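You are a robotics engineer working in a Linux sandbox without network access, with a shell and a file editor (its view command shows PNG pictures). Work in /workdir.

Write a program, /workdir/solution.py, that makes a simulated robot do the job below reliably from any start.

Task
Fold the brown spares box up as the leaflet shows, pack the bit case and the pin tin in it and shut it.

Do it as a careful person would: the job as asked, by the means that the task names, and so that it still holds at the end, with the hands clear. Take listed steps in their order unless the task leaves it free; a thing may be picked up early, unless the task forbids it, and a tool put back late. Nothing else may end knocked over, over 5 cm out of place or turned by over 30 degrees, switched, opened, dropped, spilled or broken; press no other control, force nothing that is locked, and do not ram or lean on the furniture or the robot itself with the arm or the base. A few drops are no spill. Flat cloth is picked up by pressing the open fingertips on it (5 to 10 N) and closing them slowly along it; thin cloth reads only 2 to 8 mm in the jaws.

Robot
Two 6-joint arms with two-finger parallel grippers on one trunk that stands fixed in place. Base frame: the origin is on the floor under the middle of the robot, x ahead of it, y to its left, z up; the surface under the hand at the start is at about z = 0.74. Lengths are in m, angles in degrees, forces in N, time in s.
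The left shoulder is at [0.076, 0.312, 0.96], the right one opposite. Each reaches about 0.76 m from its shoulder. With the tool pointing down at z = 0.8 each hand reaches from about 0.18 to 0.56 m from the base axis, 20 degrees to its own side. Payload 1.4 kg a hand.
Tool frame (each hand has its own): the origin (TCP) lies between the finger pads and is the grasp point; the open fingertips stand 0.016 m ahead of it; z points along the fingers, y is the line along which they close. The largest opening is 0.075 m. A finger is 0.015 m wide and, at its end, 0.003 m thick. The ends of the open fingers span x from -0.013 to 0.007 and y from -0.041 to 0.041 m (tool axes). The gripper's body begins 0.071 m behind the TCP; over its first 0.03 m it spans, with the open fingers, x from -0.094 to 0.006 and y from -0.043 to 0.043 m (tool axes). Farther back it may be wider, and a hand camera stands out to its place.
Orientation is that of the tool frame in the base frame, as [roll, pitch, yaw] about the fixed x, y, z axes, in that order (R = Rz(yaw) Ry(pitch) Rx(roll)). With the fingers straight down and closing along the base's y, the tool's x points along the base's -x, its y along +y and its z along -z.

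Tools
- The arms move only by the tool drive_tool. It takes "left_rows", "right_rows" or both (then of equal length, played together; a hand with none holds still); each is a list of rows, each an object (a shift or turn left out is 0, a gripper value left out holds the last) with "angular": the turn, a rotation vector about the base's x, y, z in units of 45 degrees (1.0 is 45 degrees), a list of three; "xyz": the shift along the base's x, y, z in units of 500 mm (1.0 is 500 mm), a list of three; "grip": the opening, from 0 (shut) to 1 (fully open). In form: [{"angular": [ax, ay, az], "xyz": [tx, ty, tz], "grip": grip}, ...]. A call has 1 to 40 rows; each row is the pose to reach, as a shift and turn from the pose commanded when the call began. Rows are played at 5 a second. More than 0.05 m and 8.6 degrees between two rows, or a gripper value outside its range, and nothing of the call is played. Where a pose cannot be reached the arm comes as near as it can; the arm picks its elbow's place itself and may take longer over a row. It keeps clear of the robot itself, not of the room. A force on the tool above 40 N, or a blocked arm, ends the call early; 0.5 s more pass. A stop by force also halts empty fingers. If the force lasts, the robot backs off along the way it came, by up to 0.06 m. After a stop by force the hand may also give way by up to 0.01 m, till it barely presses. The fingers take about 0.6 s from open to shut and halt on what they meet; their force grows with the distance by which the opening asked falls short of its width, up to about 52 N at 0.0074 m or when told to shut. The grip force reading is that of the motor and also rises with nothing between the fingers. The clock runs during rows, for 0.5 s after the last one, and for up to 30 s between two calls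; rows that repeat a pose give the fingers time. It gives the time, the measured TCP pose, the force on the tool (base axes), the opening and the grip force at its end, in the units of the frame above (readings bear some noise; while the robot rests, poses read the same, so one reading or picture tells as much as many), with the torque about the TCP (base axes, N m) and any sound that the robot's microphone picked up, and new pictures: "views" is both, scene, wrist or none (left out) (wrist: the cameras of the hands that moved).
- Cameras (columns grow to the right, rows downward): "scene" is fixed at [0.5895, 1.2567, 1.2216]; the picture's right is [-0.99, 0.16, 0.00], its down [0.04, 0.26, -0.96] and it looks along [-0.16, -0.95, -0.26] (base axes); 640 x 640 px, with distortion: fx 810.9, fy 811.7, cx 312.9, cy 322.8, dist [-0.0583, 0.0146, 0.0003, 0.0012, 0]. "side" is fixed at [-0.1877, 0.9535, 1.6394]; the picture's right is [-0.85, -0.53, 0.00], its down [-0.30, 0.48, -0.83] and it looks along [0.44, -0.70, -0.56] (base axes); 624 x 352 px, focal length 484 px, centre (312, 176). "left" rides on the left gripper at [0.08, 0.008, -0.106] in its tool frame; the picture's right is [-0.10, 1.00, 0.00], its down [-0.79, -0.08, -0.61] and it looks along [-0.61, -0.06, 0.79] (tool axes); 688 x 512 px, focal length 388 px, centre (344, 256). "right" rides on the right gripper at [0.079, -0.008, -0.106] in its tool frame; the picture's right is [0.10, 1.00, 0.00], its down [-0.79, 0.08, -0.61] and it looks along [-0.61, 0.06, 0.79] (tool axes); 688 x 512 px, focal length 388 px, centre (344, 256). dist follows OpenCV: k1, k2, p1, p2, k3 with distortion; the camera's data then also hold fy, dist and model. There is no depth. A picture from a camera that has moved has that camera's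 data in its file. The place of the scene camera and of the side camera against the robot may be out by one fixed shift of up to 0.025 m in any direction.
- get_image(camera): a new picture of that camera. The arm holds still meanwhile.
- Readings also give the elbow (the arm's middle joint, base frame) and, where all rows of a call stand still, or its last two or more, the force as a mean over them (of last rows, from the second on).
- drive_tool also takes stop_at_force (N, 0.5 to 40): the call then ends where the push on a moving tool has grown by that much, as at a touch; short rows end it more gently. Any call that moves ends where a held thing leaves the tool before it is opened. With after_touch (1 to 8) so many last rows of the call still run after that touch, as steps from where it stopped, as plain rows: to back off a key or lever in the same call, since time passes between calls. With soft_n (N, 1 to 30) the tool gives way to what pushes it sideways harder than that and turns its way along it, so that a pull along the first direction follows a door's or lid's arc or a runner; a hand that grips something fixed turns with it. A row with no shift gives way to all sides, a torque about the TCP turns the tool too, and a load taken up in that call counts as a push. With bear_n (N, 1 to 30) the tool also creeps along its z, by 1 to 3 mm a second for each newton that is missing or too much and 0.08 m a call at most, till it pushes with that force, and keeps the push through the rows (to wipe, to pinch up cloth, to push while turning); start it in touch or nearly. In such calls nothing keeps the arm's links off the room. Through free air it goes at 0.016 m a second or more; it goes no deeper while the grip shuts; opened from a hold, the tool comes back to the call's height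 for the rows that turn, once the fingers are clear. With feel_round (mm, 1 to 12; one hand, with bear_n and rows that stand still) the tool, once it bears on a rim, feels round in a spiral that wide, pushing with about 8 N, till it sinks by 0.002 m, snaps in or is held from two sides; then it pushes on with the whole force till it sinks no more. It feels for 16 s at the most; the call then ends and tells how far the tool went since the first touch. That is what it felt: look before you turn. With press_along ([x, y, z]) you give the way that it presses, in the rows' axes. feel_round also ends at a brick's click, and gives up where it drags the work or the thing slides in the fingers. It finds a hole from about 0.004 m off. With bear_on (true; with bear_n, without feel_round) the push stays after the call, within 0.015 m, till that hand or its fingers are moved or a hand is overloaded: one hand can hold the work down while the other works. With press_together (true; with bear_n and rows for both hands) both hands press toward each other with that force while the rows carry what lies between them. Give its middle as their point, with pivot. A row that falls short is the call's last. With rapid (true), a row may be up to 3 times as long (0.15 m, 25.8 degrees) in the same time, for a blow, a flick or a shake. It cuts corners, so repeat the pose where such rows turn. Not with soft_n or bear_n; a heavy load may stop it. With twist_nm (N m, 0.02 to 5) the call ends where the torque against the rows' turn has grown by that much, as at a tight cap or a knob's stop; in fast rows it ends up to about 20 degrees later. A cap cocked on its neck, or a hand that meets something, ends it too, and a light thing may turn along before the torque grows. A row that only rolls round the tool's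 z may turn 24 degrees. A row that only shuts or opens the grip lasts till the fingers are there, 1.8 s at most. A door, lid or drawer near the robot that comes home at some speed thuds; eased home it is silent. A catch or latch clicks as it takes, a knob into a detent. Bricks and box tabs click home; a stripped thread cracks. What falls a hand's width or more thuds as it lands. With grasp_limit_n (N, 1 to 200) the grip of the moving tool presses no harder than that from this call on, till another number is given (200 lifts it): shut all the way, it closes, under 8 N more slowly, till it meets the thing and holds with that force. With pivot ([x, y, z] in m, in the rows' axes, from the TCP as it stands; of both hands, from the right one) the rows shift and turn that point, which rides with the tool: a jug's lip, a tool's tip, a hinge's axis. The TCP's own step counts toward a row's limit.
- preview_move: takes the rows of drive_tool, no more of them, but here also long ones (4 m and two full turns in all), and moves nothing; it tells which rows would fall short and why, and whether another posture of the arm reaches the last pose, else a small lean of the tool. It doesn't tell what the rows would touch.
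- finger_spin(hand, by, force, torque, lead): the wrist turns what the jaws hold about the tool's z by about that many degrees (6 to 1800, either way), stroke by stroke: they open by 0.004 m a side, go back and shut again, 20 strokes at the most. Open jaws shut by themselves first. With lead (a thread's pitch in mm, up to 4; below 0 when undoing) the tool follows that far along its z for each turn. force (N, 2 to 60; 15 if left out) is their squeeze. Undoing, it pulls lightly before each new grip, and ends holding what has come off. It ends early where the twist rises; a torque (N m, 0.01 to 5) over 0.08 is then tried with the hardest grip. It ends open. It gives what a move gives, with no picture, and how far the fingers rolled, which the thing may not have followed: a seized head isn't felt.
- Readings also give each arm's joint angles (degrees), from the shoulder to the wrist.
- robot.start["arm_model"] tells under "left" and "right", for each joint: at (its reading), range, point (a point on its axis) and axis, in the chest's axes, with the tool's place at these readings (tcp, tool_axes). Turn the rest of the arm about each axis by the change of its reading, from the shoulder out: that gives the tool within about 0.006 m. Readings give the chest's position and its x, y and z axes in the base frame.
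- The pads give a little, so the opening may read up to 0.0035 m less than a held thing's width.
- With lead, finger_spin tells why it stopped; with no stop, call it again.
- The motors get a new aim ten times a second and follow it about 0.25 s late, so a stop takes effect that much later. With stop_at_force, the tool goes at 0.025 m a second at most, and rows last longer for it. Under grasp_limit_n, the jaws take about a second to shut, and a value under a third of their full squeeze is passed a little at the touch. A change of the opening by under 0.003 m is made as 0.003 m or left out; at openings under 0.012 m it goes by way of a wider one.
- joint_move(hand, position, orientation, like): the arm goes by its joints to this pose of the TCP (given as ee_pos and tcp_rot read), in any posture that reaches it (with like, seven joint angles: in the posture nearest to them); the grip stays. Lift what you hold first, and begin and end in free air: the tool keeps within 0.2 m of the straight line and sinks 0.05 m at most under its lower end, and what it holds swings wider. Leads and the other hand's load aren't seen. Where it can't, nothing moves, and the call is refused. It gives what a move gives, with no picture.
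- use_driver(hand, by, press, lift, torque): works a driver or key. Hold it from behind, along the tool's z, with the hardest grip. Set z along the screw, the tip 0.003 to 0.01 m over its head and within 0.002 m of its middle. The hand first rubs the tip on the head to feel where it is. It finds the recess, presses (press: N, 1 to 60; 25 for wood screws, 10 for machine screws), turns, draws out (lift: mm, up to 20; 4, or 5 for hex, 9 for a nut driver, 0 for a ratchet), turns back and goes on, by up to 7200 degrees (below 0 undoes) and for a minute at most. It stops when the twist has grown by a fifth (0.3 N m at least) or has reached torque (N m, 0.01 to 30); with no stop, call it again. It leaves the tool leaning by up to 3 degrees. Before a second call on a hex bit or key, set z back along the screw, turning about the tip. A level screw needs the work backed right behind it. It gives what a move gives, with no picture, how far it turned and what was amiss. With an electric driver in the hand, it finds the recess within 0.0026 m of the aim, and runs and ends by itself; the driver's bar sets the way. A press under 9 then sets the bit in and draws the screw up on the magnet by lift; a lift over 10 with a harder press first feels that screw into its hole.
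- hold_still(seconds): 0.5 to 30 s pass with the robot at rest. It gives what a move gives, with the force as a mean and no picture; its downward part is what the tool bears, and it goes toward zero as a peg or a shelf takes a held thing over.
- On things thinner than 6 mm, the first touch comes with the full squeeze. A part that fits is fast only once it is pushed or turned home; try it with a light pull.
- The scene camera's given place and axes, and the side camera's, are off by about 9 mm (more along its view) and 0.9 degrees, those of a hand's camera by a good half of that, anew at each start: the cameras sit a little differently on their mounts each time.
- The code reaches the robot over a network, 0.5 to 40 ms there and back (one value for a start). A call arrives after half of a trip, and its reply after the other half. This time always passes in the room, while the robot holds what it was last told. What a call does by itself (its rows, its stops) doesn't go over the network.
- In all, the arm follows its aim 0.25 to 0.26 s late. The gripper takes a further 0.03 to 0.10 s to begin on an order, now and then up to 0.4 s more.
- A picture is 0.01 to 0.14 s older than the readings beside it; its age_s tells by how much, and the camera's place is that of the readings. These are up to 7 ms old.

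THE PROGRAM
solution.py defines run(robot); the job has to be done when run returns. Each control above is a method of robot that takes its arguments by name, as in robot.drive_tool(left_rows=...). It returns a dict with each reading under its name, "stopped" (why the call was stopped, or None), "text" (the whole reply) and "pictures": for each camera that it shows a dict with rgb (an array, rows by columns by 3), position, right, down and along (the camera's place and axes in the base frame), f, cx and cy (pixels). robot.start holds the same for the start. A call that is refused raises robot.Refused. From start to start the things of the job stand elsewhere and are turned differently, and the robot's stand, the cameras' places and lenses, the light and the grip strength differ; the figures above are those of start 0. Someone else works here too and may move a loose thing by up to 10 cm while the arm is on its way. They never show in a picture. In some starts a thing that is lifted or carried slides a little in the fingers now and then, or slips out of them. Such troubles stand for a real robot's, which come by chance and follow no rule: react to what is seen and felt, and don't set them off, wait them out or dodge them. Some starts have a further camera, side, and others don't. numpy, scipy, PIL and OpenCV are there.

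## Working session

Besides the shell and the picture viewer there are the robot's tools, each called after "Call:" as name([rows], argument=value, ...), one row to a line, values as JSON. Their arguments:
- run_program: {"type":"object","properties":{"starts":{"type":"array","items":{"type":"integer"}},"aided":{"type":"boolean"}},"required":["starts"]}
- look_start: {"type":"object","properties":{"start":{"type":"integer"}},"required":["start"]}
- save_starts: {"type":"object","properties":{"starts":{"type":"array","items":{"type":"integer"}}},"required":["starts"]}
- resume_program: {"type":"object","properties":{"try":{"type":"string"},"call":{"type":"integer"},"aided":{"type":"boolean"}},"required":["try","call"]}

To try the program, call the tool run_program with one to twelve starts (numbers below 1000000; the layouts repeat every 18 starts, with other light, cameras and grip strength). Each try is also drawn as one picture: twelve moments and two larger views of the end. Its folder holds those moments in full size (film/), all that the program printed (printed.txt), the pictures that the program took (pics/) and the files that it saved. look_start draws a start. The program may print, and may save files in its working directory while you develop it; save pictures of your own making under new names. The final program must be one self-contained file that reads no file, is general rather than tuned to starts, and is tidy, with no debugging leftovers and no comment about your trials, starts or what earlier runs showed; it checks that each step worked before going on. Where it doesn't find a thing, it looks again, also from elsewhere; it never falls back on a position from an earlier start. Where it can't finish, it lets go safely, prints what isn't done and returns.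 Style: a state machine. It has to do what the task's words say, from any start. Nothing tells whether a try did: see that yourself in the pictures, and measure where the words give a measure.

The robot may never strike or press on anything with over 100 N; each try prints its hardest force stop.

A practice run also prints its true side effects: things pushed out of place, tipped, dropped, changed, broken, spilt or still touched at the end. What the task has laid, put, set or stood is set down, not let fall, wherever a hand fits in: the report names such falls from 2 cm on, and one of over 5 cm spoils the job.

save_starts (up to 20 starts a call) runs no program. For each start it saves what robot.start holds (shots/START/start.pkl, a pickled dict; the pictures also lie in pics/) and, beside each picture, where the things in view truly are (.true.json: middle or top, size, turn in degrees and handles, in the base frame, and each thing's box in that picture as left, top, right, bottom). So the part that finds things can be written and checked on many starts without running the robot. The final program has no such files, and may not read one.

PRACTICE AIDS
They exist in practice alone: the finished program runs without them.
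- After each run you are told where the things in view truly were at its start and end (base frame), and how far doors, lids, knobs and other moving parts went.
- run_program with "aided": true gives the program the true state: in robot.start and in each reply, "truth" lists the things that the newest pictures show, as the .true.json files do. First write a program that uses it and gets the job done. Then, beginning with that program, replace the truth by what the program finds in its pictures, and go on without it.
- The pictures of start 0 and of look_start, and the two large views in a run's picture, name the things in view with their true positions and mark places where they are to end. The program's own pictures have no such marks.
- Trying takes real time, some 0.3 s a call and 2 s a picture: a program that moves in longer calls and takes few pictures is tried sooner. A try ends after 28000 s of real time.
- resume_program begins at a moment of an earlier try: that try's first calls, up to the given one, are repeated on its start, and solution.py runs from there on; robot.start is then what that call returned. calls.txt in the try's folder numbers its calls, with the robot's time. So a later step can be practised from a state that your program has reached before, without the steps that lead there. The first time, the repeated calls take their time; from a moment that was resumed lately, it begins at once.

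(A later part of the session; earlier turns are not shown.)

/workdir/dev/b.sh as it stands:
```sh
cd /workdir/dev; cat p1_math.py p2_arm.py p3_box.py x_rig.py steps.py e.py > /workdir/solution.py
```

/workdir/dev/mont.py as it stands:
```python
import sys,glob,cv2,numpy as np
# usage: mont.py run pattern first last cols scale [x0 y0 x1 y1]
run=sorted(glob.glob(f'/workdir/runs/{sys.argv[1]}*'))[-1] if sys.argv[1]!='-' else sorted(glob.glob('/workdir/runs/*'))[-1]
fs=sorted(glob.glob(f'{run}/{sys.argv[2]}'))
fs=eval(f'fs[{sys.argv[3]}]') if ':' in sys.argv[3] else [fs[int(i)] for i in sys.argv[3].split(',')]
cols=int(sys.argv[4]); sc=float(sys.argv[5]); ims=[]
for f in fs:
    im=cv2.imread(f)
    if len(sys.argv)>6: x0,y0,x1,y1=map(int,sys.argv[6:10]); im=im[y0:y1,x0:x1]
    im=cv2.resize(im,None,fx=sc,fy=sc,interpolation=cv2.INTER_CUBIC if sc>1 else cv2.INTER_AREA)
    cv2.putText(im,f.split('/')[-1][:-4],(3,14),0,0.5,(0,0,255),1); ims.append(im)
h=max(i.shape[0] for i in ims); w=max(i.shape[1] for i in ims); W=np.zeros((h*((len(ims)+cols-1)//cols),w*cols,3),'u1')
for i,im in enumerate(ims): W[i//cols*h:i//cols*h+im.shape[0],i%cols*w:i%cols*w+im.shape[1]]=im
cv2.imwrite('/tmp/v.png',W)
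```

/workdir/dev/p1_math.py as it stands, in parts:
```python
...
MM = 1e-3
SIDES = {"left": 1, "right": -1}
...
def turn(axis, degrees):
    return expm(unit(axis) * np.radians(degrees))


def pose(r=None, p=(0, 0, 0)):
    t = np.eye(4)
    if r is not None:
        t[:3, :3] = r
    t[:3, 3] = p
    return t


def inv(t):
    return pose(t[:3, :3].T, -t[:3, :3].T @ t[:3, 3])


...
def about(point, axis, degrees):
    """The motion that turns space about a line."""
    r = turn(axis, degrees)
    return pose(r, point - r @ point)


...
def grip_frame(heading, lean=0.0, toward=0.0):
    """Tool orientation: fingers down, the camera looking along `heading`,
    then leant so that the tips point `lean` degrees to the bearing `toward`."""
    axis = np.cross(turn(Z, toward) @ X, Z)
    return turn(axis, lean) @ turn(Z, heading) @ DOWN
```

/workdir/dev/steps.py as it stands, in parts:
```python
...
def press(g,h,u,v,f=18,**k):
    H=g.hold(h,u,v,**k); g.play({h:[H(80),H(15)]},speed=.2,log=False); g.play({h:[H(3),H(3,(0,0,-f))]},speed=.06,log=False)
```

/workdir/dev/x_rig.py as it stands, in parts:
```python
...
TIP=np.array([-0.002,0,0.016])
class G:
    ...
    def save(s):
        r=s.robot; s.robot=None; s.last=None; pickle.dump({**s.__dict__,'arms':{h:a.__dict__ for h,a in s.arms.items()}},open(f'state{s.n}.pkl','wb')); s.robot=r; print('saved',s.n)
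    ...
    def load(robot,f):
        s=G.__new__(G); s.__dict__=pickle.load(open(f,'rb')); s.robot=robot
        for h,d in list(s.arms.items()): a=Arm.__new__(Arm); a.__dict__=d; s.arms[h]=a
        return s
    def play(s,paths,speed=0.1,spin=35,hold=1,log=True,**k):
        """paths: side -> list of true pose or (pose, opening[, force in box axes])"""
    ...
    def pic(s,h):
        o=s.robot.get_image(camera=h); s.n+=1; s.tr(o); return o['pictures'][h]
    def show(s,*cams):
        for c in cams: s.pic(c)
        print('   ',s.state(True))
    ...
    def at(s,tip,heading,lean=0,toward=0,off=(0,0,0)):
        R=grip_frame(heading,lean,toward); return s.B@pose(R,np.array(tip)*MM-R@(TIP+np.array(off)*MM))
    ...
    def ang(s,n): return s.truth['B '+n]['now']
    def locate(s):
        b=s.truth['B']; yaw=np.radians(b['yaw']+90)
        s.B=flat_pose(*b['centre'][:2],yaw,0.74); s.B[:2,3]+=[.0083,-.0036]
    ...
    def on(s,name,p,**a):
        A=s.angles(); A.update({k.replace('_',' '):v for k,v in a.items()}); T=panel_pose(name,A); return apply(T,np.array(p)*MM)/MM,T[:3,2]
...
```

Call:
resume_program(try="025_start1", call=100, aided=true)

```text
start 1: the program ran to its end; ended at 301 s after 21 calls; force stops 0; side effects: none; picture: runs/026_start1/film.png
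truly, at the start (base frame, m): brown spares box middle [0.407, -0.049, 0.741], turned -94.0 degrees; bit case middle [0.448, -0.266, 0.749], turned -175.0 degrees; brown spares box inside top [0.409, -0.049, 0.743], turned -94.0 degrees; pin tin middle [0.47, 0.129, 0.749], turned 23.0 degrees; brown spares box right front ear middle [0.315, -0.157, 0.741], turned to -0.0 degrees (shut 90.0, open 0.0); brown spares box right side middle [0.4, -0.162, 0.741], turned to 0.0 degrees (shut 90.0, open 0.0); brown spares box right back ear middle [0.482, -0.167, 0.741], turned to 0.0 degrees (shut 90.0, open 0.0); brown spares box front wall middle [0.324, -0.044, 0.741], turned to -0.0 degrees (shut 90.0, open 0.0); brown spares box wall top middle [0.299, -0.042, 0.741], turned to -0.0 degrees (shut 90.0, open 0.0); brown spares box inner wall middle [0.275, -0.041, 0.741], turned to 0.0 degrees (shut 90.0, open 0.0); brown spares box back wall middle [0.49, -0.055, 0.741], turned to -0.0 degrees (shut 90.0, open 0.0); brown spares box right lid wing middle [0.564, -0.162, 0.741], turned to 0.0 degrees (shut 90.0, open 0.0); brown spares box left front ear middle [0.329, 0.069, 0.741], turned to -0.0 degrees (shut 90.0, open 0.0); brown spares box lid middle [0.568, -0.06, 0.741], turned to -0.0 degrees (shut 90.0, open 0.0); brown spares box left side middle [0.414, 0.064, 0.741], turned to 0.0 degrees (shut 90.0, open 0.0); box leaflet middle [0.533, -0.546, 0.873], turned -94.0 degrees
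truly, at the end (base frame, m): brown spares box middle [0.369, 0.048, 0.741], turned -90.0 degrees; bit case middle [0.448, -0.266, 0.749], turned -175.0 degrees; brown spares box inside top [0.371, 0.048, 0.743], turned -90.0 degrees; pin tin middle [0.29, 0.331, 0.749], turned 0.0 degrees; brown spares box left side middle [0.369, 0.144, 0.763], turned to 77.8 degrees (shut 90.0, open 0.0); brown spares box right side middle [0.369, -0.048, 0.763], turned to 78.1 degrees (shut 90.0, open 0.0); brown spares box left front ear middle [0.308, 0.117, 0.768], turned to 84.4 degrees (shut 90.0, open 0.0); brown spares box left back ear middle [0.429, 0.12, 0.768], turned to 84.7 degrees (shut 90.0, open 0.0); brown spares box right front ear middle [0.311, -0.022, 0.768], turned to 89.5 degrees (shut 90.0, open 0.0); brown spares box right back ear middle [0.431, -0.024, 0.767], turned to 82.2 degrees (shut 90.0, open 0.0); brown spares box front wall middle [0.286, 0.047, 0.742], turned to 0.0 degrees (shut 90.0, open 0.0); brown spares box back wall middle [0.452, 0.048, 0.742], turned to 0.1 degrees (shut 90.0, open 0.0); brown spares box wall top middle [0.261, 0.047, 0.742], turned to -0.2 degrees (shut 90.0, open 0.0); brown spares box inner wall middle [0.236, 0.047, 0.742], turned to 0.9 degrees (shut 90.0, open 0.0); brown spares box right lid wing middle [0.533, -0.055, 0.742], turned to 0.0 degrees (shut 90.0, open 0.0); brown spares box left lid wing middle [0.533, 0.151, 0.742], turned to 0.0 degrees (shut 90.0, open 0.0)
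truly, parts that move: brown spares box right front ear turns from 90 (shut) to 0 (open) degrees: -0 at the start, -1.6 to 158.1 on the way, 89.5 at the end; brown spares box right side turns from 90 (shut) to 0 (open) degrees: 0 at the start, 0 to 135 on the way, 78.1 at the end; brown spares box right back ear turns from 90 (shut) to 0 (open) degrees: 0 at the start, -1.5 to 146.5 on the way, 82.2 at the end; brown spares box front wall turns from 90 (shut) to 0 (open) degrees: -0 at the start, -0.1 to 0.1 on the way, 0 at the end; brown spares box wall top turns from 90 (shut) to 0 (open) degrees: -0 at the start, -0.4 to -0 on the way, -0.2 at the end; brown spares box inner wall turns from 90 (shut) to 0 (open) degrees: 0 at the start, 0 to 1.4 on the way, 0.9 at the end; brown spares box back wall turns from 90 (shut) to 0 (open) degrees: -0 at the start, -0 to 0.4 on the way, 0.1 at the end; brown spares box right lid wing turns from 90 (shut) to 0 (open) degrees: 0 at the start, 0 to 0 on the way, 0 at the end
#105 l tips [-31.3  77.9  30.4] F [ 0 -1  0] w 0.0 gf 39 lfe=149 ls=66
#106 l tips [-90.3  80.9  84. ] F [0 0 0] w 0.0 gf 40 lfe=84
#107 l tips [ 0.5 92.1 32.7] F [-1  2  0] w 0.0 gf 39 ls=92
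#108 l tips [ -1.1 130.   79.4] F [0 0 0] w 0.0 gf 39 ls=78
#115 r tips [-30.  -79.8  29.5] F [-2  0  0] w 0.0 gf 41 rfe=158 rs=66
#116 r tips [-89.6 -81.5  83.9] F [0 1 0] w 0.0 gf 42 rfe=90
#117 r tips [  1.3 -91.4  31.2] F [ 0 -2  0] w 0.0 gf 42 rs=92
#118 r tips [   0.2 -130.7   77.9] F [-1 -1  0] w 0.0 gf 41 rs=78
    lbe=85 lfe=84 ls=78 rbe=82 rfe=90 rs=78
saved 121
```

```bash
cd /workdir; python3 dev/mont.py - 'pics/*.png' -3: 3 0.75
```

```text
(no output)
```

View /tmp/v.png

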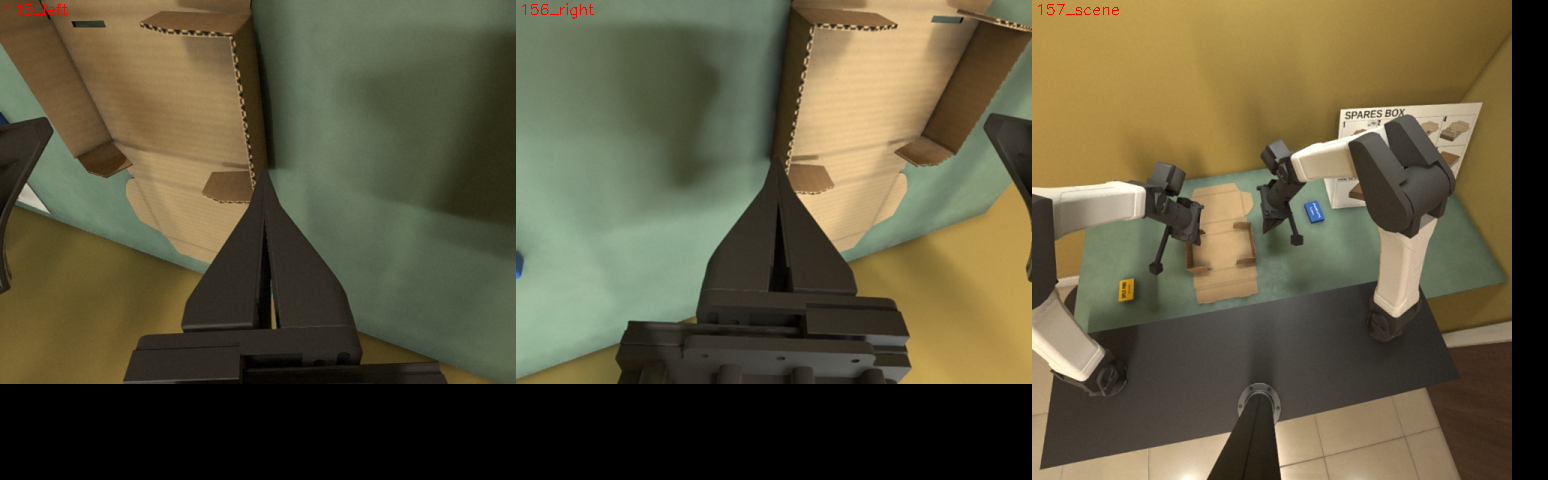

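```bash
cd /workdir; cat >> dev/steps.py <<'EOF'
def raise_blank(g,h,pivot_u,pitch,roll=18):
    """pinch the side wall, tip the blank; returns the grasp pose"""
    e=SIDES[h]; th=g.ang(h+' side'); p,n=g.on(h+' side',(0,e*106,1.5))
    R=turn(X,-e*(90-th))@grip_frame(0,5,0); T=g.B@pose(R,p*MM-R@TIP)
    g.play({h:[(T@pose(p=(0,0,-.06)),.035),T]},speed=.15,log=False)
    M=g.B@about(np.array([pivot_u,0,0])*MM,Y,pitch)@about(p*MM,X,-e*roll)@inv(g.B)
    g.play({h:[(T,0)]+[(T,0)]*2+[M@T]},speed=.05,spin=15,grasp_limit_n=30)
    return T
def drop_blank(g,h,T,up=.006):
    T=pose(p=(0,0,up))@T
    g.play({h:[T,T,(T,.035),T@pose(p=(0,0,-.06))]},speed=.06,spin=20,grasp_limit_n=200)
def fold_front(g):
    L=lambda u,v,z:g.at((u,v,z),0,40,-85)
    g.play({'left':[(L(-125,125,70),0),L(-125,112,5)]},speed=.2,log=False)
    T=raise_blank(g,'right',253,5); g.pic('left')
    print(g.truth['B'],g.truth['B inner wall'])
    g.play({'left':[L(-125,76,4)]},speed=.08)
    drop_blank(g,'right',T); g.pic('left'); g.locate()
    press(g,'right',0,-10,24); g.locate()
    def arc(a):
        t=np.radians(a); r=62; b=4+12*np.sin(t); f=min(6,a/10+1)
        return (L(-61.5-r*np.cos(t)-b*np.sin(t),76,1.5+r*np.sin(t)-b*np.cos(t)),0,(f*np.sin(t),0,f*np.cos(t)))
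    g.play({'left':[arc(a) for a in range(10,51,8)]},speed=.06)
    g.play({'left':[arc(a) for a in range(58,99,8)]},speed=.06,hold=10); g.pic('left')
    g.play({'left':[arc(a)[0] for a in range(90,39,-10)]+[L(-115,120,60)]},speed=.1)
EOF
cat > dev/e.py <<'EOF'
def run(robot):
    g=G.load(robot,'/workdir/runs/026_start1/state121.pkl'); g.locate()
    fold_front(g); g.pic('left')
    g.show('scene'); g.save()
EOF
sh dev/b.sh
```

```text
(no output)
```

Call:
resume_program(try="026_start1", call=121, aided=true)

```text
start 1: the program ran to its end; ended at 326 s after 15 calls; force stops 0; side effects: spares is still touched; picture: runs/027_start1/film.png
truly, at the start (base frame, m): brown spares box middle [0.407, -0.049, 0.741], turned -94.0 degrees; bit case middle [0.448, -0.266, 0.749], turned -175.0 degrees; brown spares box inside top [0.409, -0.049, 0.743], turned -94.0 degrees; pin tin middle [0.47, 0.129, 0.749], turned 23.0 degrees; brown spares box right front ear middle [0.315, -0.157, 0.741], turned to -0.0 degrees (shut 90.0, open 0.0); brown spares box right side middle [0.4, -0.162, 0.741], turned to 0.0 degrees (shut 90.0, open 0.0); brown spares box right back ear middle [0.482, -0.167, 0.741], turned to 0.0 degrees (shut 90.0, open 0.0); brown spares box front wall middle [0.324, -0.044, 0.741], turned to -0.0 degrees (shut 90.0, open 0.0); brown spares box wall top middle [0.299, -0.042, 0.741], turned to -0.0 degrees (shut 90.0, open 0.0); brown spares box inner wall middle [0.275, -0.041, 0.741], turned to 0.0 degrees (shut 90.0, open 0.0); brown spares box back wall middle [0.49, -0.055, 0.741], turned to -0.0 degrees (shut 90.0, open 0.0); brown spares box right lid wing middle [0.564, -0.162, 0.741], turned to 0.0 degrees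 (shut 90.0, open 0.0); brown spares box left front ear middle [0.329, 0.069, 0.741], turned to -0.0 degrees (shut 90.0, open 0.0); brown spares box lid middle [0.568, -0.06, 0.741], turned to -0.0 degrees (shut 90.0, open 0.0); brown spares box left side middle [0.414, 0.064, 0.741], turned to 0.0 degrees (shut 90.0, open 0.0); box leaflet middle [0.533, -0.546, 0.873], turned -94.0 degrees
truly, at the end (base frame, m): brown spares box middle [0.37, 0.047, 0.741], turned -90.0 degrees; bit case middle [0.448, -0.266, 0.749], turned -175.0 degrees; brown spares box inside top [0.371, 0.047, 0.743], turned -90.0 degrees; pin tin middle [0.29, 0.331, 0.749], turned 0.0 degrees; brown spares box left front ear middle [0.308, 0.116, 0.768], turned to 84.3 degrees (shut 90.0, open 0.0); brown spares box right front ear middle [0.312, -0.024, 0.769], turned to 89.4 degrees (shut 90.0, open 0.0); brown spares box right side middle [0.37, -0.05, 0.762], turned to 75.5 degrees (shut 90.0, open 0.0); brown spares box front wall middle [0.286, 0.047, 0.742], turned to 0.1 degrees (shut 90.0, open 0.0); brown spares box right back ear middle [0.432, -0.026, 0.768], turned to 82.2 degrees (shut 90.0, open 0.0); brown spares box back wall middle [0.453, 0.047, 0.741], turned to 0.1 degrees (shut 90.0, open 0.0); brown spares box wall top middle [0.261, 0.046, 0.742], turned to -0.2 degrees (shut 90.0, open 0.0); brown spares box inner wall middle [0.237, 0.046, 0.742], turned to 0.9 degrees (shut 90.0, open 0.0); brown spares box left back ear middle [0.43, 0.12, 0.768], turned to 84.7 degrees (shut 90.0, open 0.0); brown spares box left side middle [0.369, 0.143, 0.763], turned to 77.7 degrees (shut 90.0, open 0.0); brown spares box lid middle [0.531, 0.048, 0.742], turned to -0.0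 degrees (shut 90.0, open 0.0); brown spares box right lid wing middle [0.534, -0.055, 0.742], turned to 0.0 degrees (shut 90.0, open 0.0)
truly, parts that move: brown spares box right front ear turns from 90 (shut) to 0 (open) degrees: -0 at the start, -0 to 158.1 on the way, 89.4 at the end; brown spares box right side turns from 90 (shut) to 0 (open) degrees: 0 at the start, 0 to 92.1 on the way, 75.5 at the end; brown spares box right back ear turns from 90 (shut) to 0 (open) degrees: 0 at the start, 0 to 82.3 on the way, 82.2 at the end; brown spares box front wall turns from 90 (shut) to 0 (open) degrees: -0 at the start, -0 to 0.1 on the way, 0.1 at the end; brown spares box wall top turns from 90 (shut) to 0 (open) degrees: -0 at the start, -0.2 to -0 on the way, -0.2 at the end; brown spares box inner wall turns from 90 (shut) to 0 (open) degrees: 0 at the start, 0 to 1 on the way, 0.9 at the end; brown spares box back wall turns from 90 (shut) to 0 (open) degrees: -0 at the start, -0.2 to 0.7 on the way, 0.1 at the end; brown spares box right lid wing turns from 90 (shut) to 0 (open) degrees: 0 at the start, 0 to 0 on the way, 0 at the end
  >> None ["left hand out of reach, approached as far as the arm can: row 7 (row 7: the arm would meet the robot's body; short by 0.033 m and 0.0 degrees)"]
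#124 r tips [  2.5 -96.8  35.4] F [1 1 0] w 2.4 gf 34 rs=60 box [ 1.  2. 21.] 1 t5
{'name': 'brown spares box', 'centre': [0.37, 0.05, 0.762], 'size': [0.183, 0.123, 0.003], 'yaw': -89.0, 'tilt': 5, 'foot_top_z': [0.753, 0.771]} {'name': 'brown spares box inner wall', 'centre': [0.238, 0.048, 0.774], 'handles': [[0.224, 0.048, 0.775]], 'moves': 'turns', 'axis': [-0.01, 1.0, -0.02], 'pivot': [0.259, 0.049, 0.772], 'now': 0.9, 'shut_open': [90.0, 0.0]}
  >> None ["left hand out of reach, approached as far as the arm can: row 1 (row 1: the arm would meet the robot's body; short by 0.014 m and 0.0 degrees)"]
#126 l tips [-126.5  119.5   37.6] F [1 1 1] w 0.0 gf 40  box [ 1.  2. 21.] 1 t5
#127 r tips [  -6.1 -124.8   75.1] [ -5.9 -90.5  82.1] F [ 0  0 -1] w 35.0 gf 0 rfe=89 rs=76
  >> None ["left hand out of reach, approached as far as the arm can: row 1 (row 1: the arm would meet the robot's body; short by 0.011 m and 1.0 degrees)"]
#131 l tips [-127.6  120.5   37.6] F [0 1 2] w 0.0 gf 39 
#132 l tips [-25.4  75.4  71. ] F [-1  0  0] w 0.0 gf 40 
  >> None ["left hand out of reach, approached as far as the arm can: row 8 (row 8: the arm would meet the robot's body; short by 0.007 m and 0.0 degrees)"]
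#134 l tips [-112.5   74.6   37.1] F [2 1 2] w 0.0 gf 40 
    lbe=85 lfe=84 ls=78 rbe=82 rfe=89 rs=76
saved 136
```

```bash
cd /workdir; python3 dev/mont.py - 'pics/*.png' -5: 3 0.7
```

```text
(no output)
```

View /tmp/v.png

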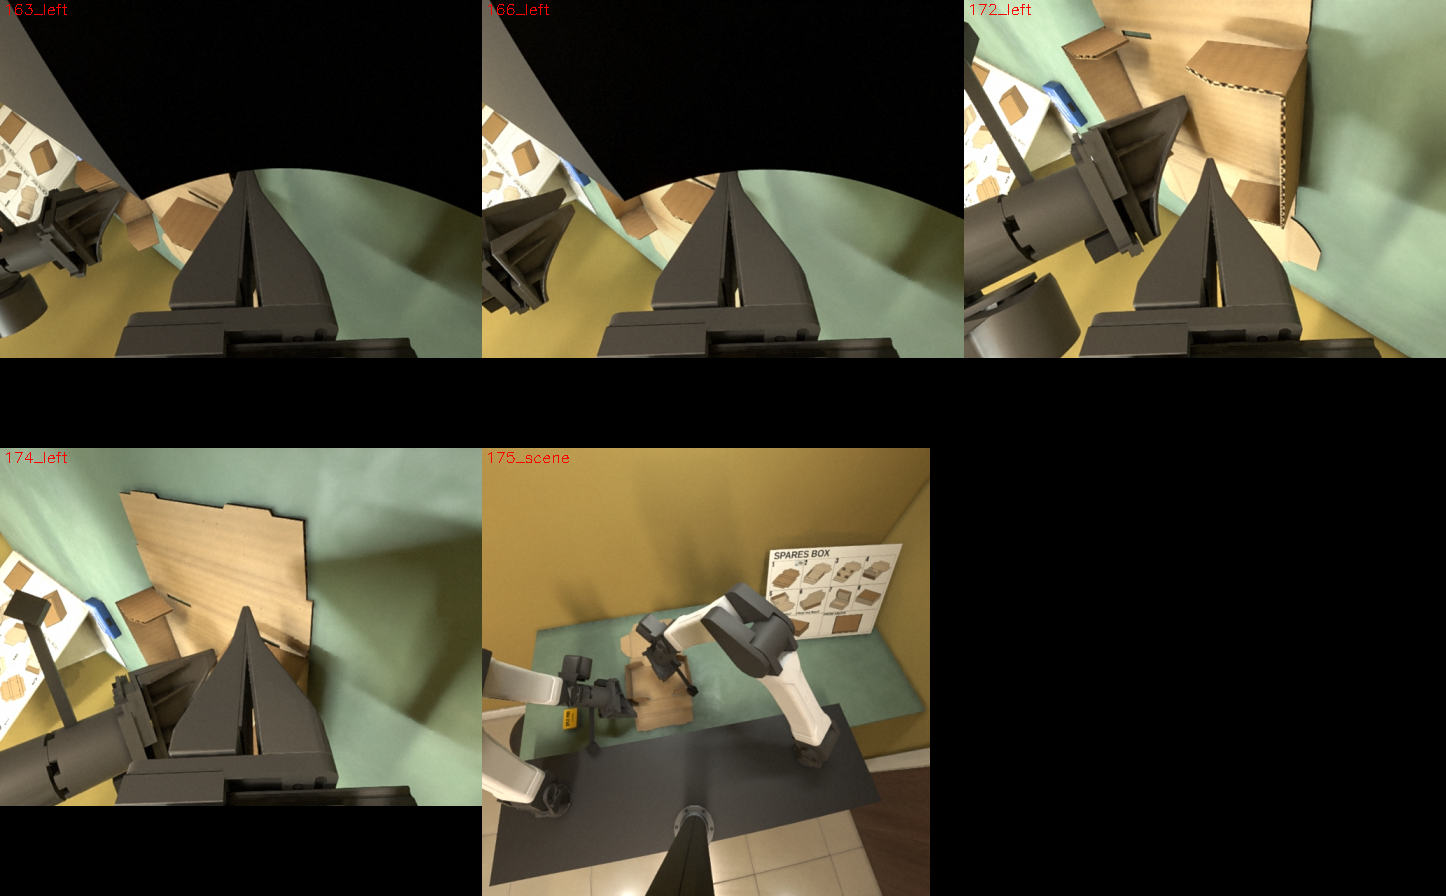

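```bash
cd /workdir; ls; ls dev; wc -l dev/*.py; cat dev/b.sh; cat dev/p1_math.py dev/p2_arm.py
```

```text
dev
pics
runs
shots
solution.py
start0
__pycache__
b.sh
calfit.py
collect.py
e.py
flat.py
kin.py
lib0.py
mont.py
p1_math.py
p2_arm.py
p3_box.py
steps.py
top.py
x_rig.py
   44 dev/calfit.py
   34 dev/collect.py
    4 dev/e.py
   53 dev/flat.py
   39 dev/kin.py
   28 dev/lib0.py
   14 dev/mont.py
   99 dev/p1_math.py
  100 dev/p2_arm.py
   47 dev/p3_box.py
   77 dev/steps.py
   31 dev/top.py
  121 dev/x_rig.py
  691 total
cd /workdir/dev; cat p1_math.py p2_arm.py p3_box.py x_rig.py steps.py e.py > /workdir/solution.py
import cv2
import numpy as np
from scipy.ndimage import map_coordinates
from scipy.optimize import least_squares
from scipy.spatial.transform import Rotation

MM = 1e-3
SIDES = {"left": 1, "right": -1}


# ---------------------------------------------------------------- geometry

def unit(v):
    v = np.asarray(v, float)
    return v / np.linalg.norm(v)


def expm(v):
    """Rotation matrix of a rotation vector."""
    x, y, z = v
    t = (x * x + y * y + z * z) ** 0.5
    if t < 1e-12:
        return np.eye(3)
    k = np.array([[0, -z, y], [z, 0, -x], [-y, x, 0]]) / t
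    return np.eye(3) + np.sin(t) * k + (1 - np.cos(t)) * k @ k


def logm(r):
    return Rotation.from_matrix(r).as_rotvec()


def turn(axis, degrees):
    return expm(unit(axis) * np.radians(degrees))


def pose(r=None, p=(0, 0, 0)):
    t = np.eye(4)
    if r is not None:
        t[:3, :3] = r
    t[:3, 3] = p
    return t


def inv(t):
    return pose(t[:3, :3].T, -t[:3, :3].T @ t[:3, 3])


def apply(t, points):
    return np.asarray(points, float) @ t[:3, :3].T + t[:3, 3]


def twist(x):
    return pose(expm(x[3:6]), x[:3])


def about(point, axis, degrees):
    """The motion that turns space about a line."""
    r = turn(axis, degrees)
    return pose(r, point - r @ point)


def blend(a, b, s):
    r = expm(s * logm(b[:3, :3] @ a[:3, :3].T)) @ a[:3, :3]
    return pose(r, a[:3, 3] + s * (b[:3, 3] - a[:3, 3]))


def gap(a, b):
    """Distance (m) and angle (degrees) between two poses."""
    return (np.linalg.norm(a[:3, 3] - b[:3, 3]),
            np.degrees(np.linalg.norm(logm(a[:3, :3] @ b[:3, :3].T))))


def squared(m):
    u, _, v = np.linalg.svd(m)
    return u @ v


def flat_pose(x, y, yaw, z):
    return pose(expm((0, 0, yaw)), (x, y, z))


def yaw_of(t):
    return np.arctan2(t[1, 0], t[0, 0])


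def wrap(degrees):
    return (degrees + 180) % 360 - 180


X, Y, Z = np.eye(3)
DOWN = np.diag([-1.0, 1.0, -1.0])


def grip_frame(heading, lean=0.0, toward=0.0):
    """Tool orientation: fingers down, the camera looking along `heading`,
    then leant so that the tips point `lean` degrees to the bearing `toward`."""
    axis = np.cross(turn(Z, toward) @ X, Z)
    return turn(axis, lean) @ turn(Z, heading) @ DOWN


# ---------------------------------------------------------------- arms

JOINTS = [0, 1, 3, 4, 5, 6]
MAX_OPENING = 0.075
JOINT_STIFFNESS = np.array([80.0, 80.0, 80.0, 10.0, 10.0, 10.0])


class Arm:
    """One arm: its kinematics, its calibration and the pose last commanded.
    `read` poses are those of the motors, `true` poses are calibrated."""

    def __init__(self, start, side):
        self.side, self.sign = side, SIDES[side]
        model, chest = start["arm_model"][side], np.array(start["chest position"])
        self.q0 = np.radians(np.array(model["at"])[JOINTS])
        self.limits = np.radians(np.array(model["range"])[JOINTS])
        self.points = np.array(model["point"])[JOINTS] + chest
        self.axes = np.array([unit(a) for a in np.array(model["axis"])[JOINTS]])
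        self.tool0 = pose(squared(np.array(model["tool_axes"]).T), model["tcp"] + chest)
        self.offsets = np.zeros(6)
        self.mount_error = np.zeros(6)
        self.take(start)
        self.mount = inv(self.read) @ camera_pose(start["pictures"][side])
        self.command = self.read
        self.grip = self.opening

    def take(self, reply):
        key = self.side + "_"
        rot = Rotation.from_euler("xyz", reply[key + "tcp_rot"], degrees=True)
        self.read = pose(rot.as_matrix(), reply[key + "ee_pos"])
        self.q = np.radians(np.array(reply[key + "joint angles"])[JOINTS])
        self.force = np.array(reply[key + "force"])
        self.opening = reply[key + "grip_width"]

    def chain(self, q):
        """Tool pose, joint axes and joint points for joint angles q."""
        r, p, axes, points = np.eye(3), np.zeros(3), [], []
        for axis, point, angle in zip(self.axes, self.points, q - self.q0):
            axes.append(r @ axis)
            points.append(r @ point + p)
            step = expm(axis * angle)
            p = p + r @ (point - step @ point)
            r = r @ step
        return pose(r, p) @ self.tool0, np.array(axes), np.array(points)

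    def fk(self, q):
        return self.chain(q)[0]

    def ik(self, target, q=None):
        """Joint angles and their margin to the limits (degrees; < 0: out of reach)."""
        if q is None:
            away = target[:2, 3] - self.points[0, :2]
            q = [-self.sign * np.arctan2(away[1], away[0]), 0.6, 1.0, 1.0, 1.57, 0.0]
        q, weight = np.array(q, float), np.array([1, 1, 1, 0.2, 0.2, 0.2])
        for _ in range(25):
            t, axes, points = self.chain(q)
            error = np.r_[target[:3, 3] - t[:3, 3], logm(target[:3, :3] @ t[:3, :3].T)]
            if np.abs(error).max() < 2e-5:
                q[5] = np.radians(wrap(np.degrees(q[5])))
                return q, np.degrees(min((q - self.limits[:, 0]).min(), (self.limits[:, 1] - q).min()))
            jac = np.vstack([np.cross(axes, t[:3, 3] - points).T, axes.T]) * weight[:, None]
            step = np.linalg.solve(jac.T @ jac + 1e-6 * np.eye(6), jac.T @ (error * weight))
            q += step * min(1, 0.5 / np.abs(step).max())
        return q, -90.0

    def to_true(self, read):
        return self.fk(self.ik(read, self.q)[0] + self.offsets)

    def to_read(self, true, q=None):
        """The pose to command, the joint angles and their margin, for a true pose."""
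        q = self.ik(true, q)[0]
        read = self.fk(q - self.offsets)
        slack = np.minimum(q - self.offsets - self.limits[:, 0], self.limits[:, 1] - q + self.offsets)
        return read, q, np.degrees(slack.min()) if gap(self.fk(q), true)[0] < MM else -90.0

    def loaded(self, q, force, point):
        """The pose to command so that the tool, at joint angles q, pushes with
        `force` at its `point`."""
        t, axes, points = self.chain(q)
        torque = (np.cross(apply(t, point) - points, force) * axes).sum(1)
        return self.fk(q - self.offsets + torque / JOINT_STIFFNESS)

    @property
    def tool(self):
        return self.to_true(self.read)

    @property
    def aim(self):
        return self.to_true(self.command)

    @property
    def eye(self):
        return self.mount @ twist(self.mount_error)


def camera_pose(picture):
    axes = np.array([picture["right"], picture["down"], picture["along"]]).T
    return pose(squared(axes), picture["position"])
```

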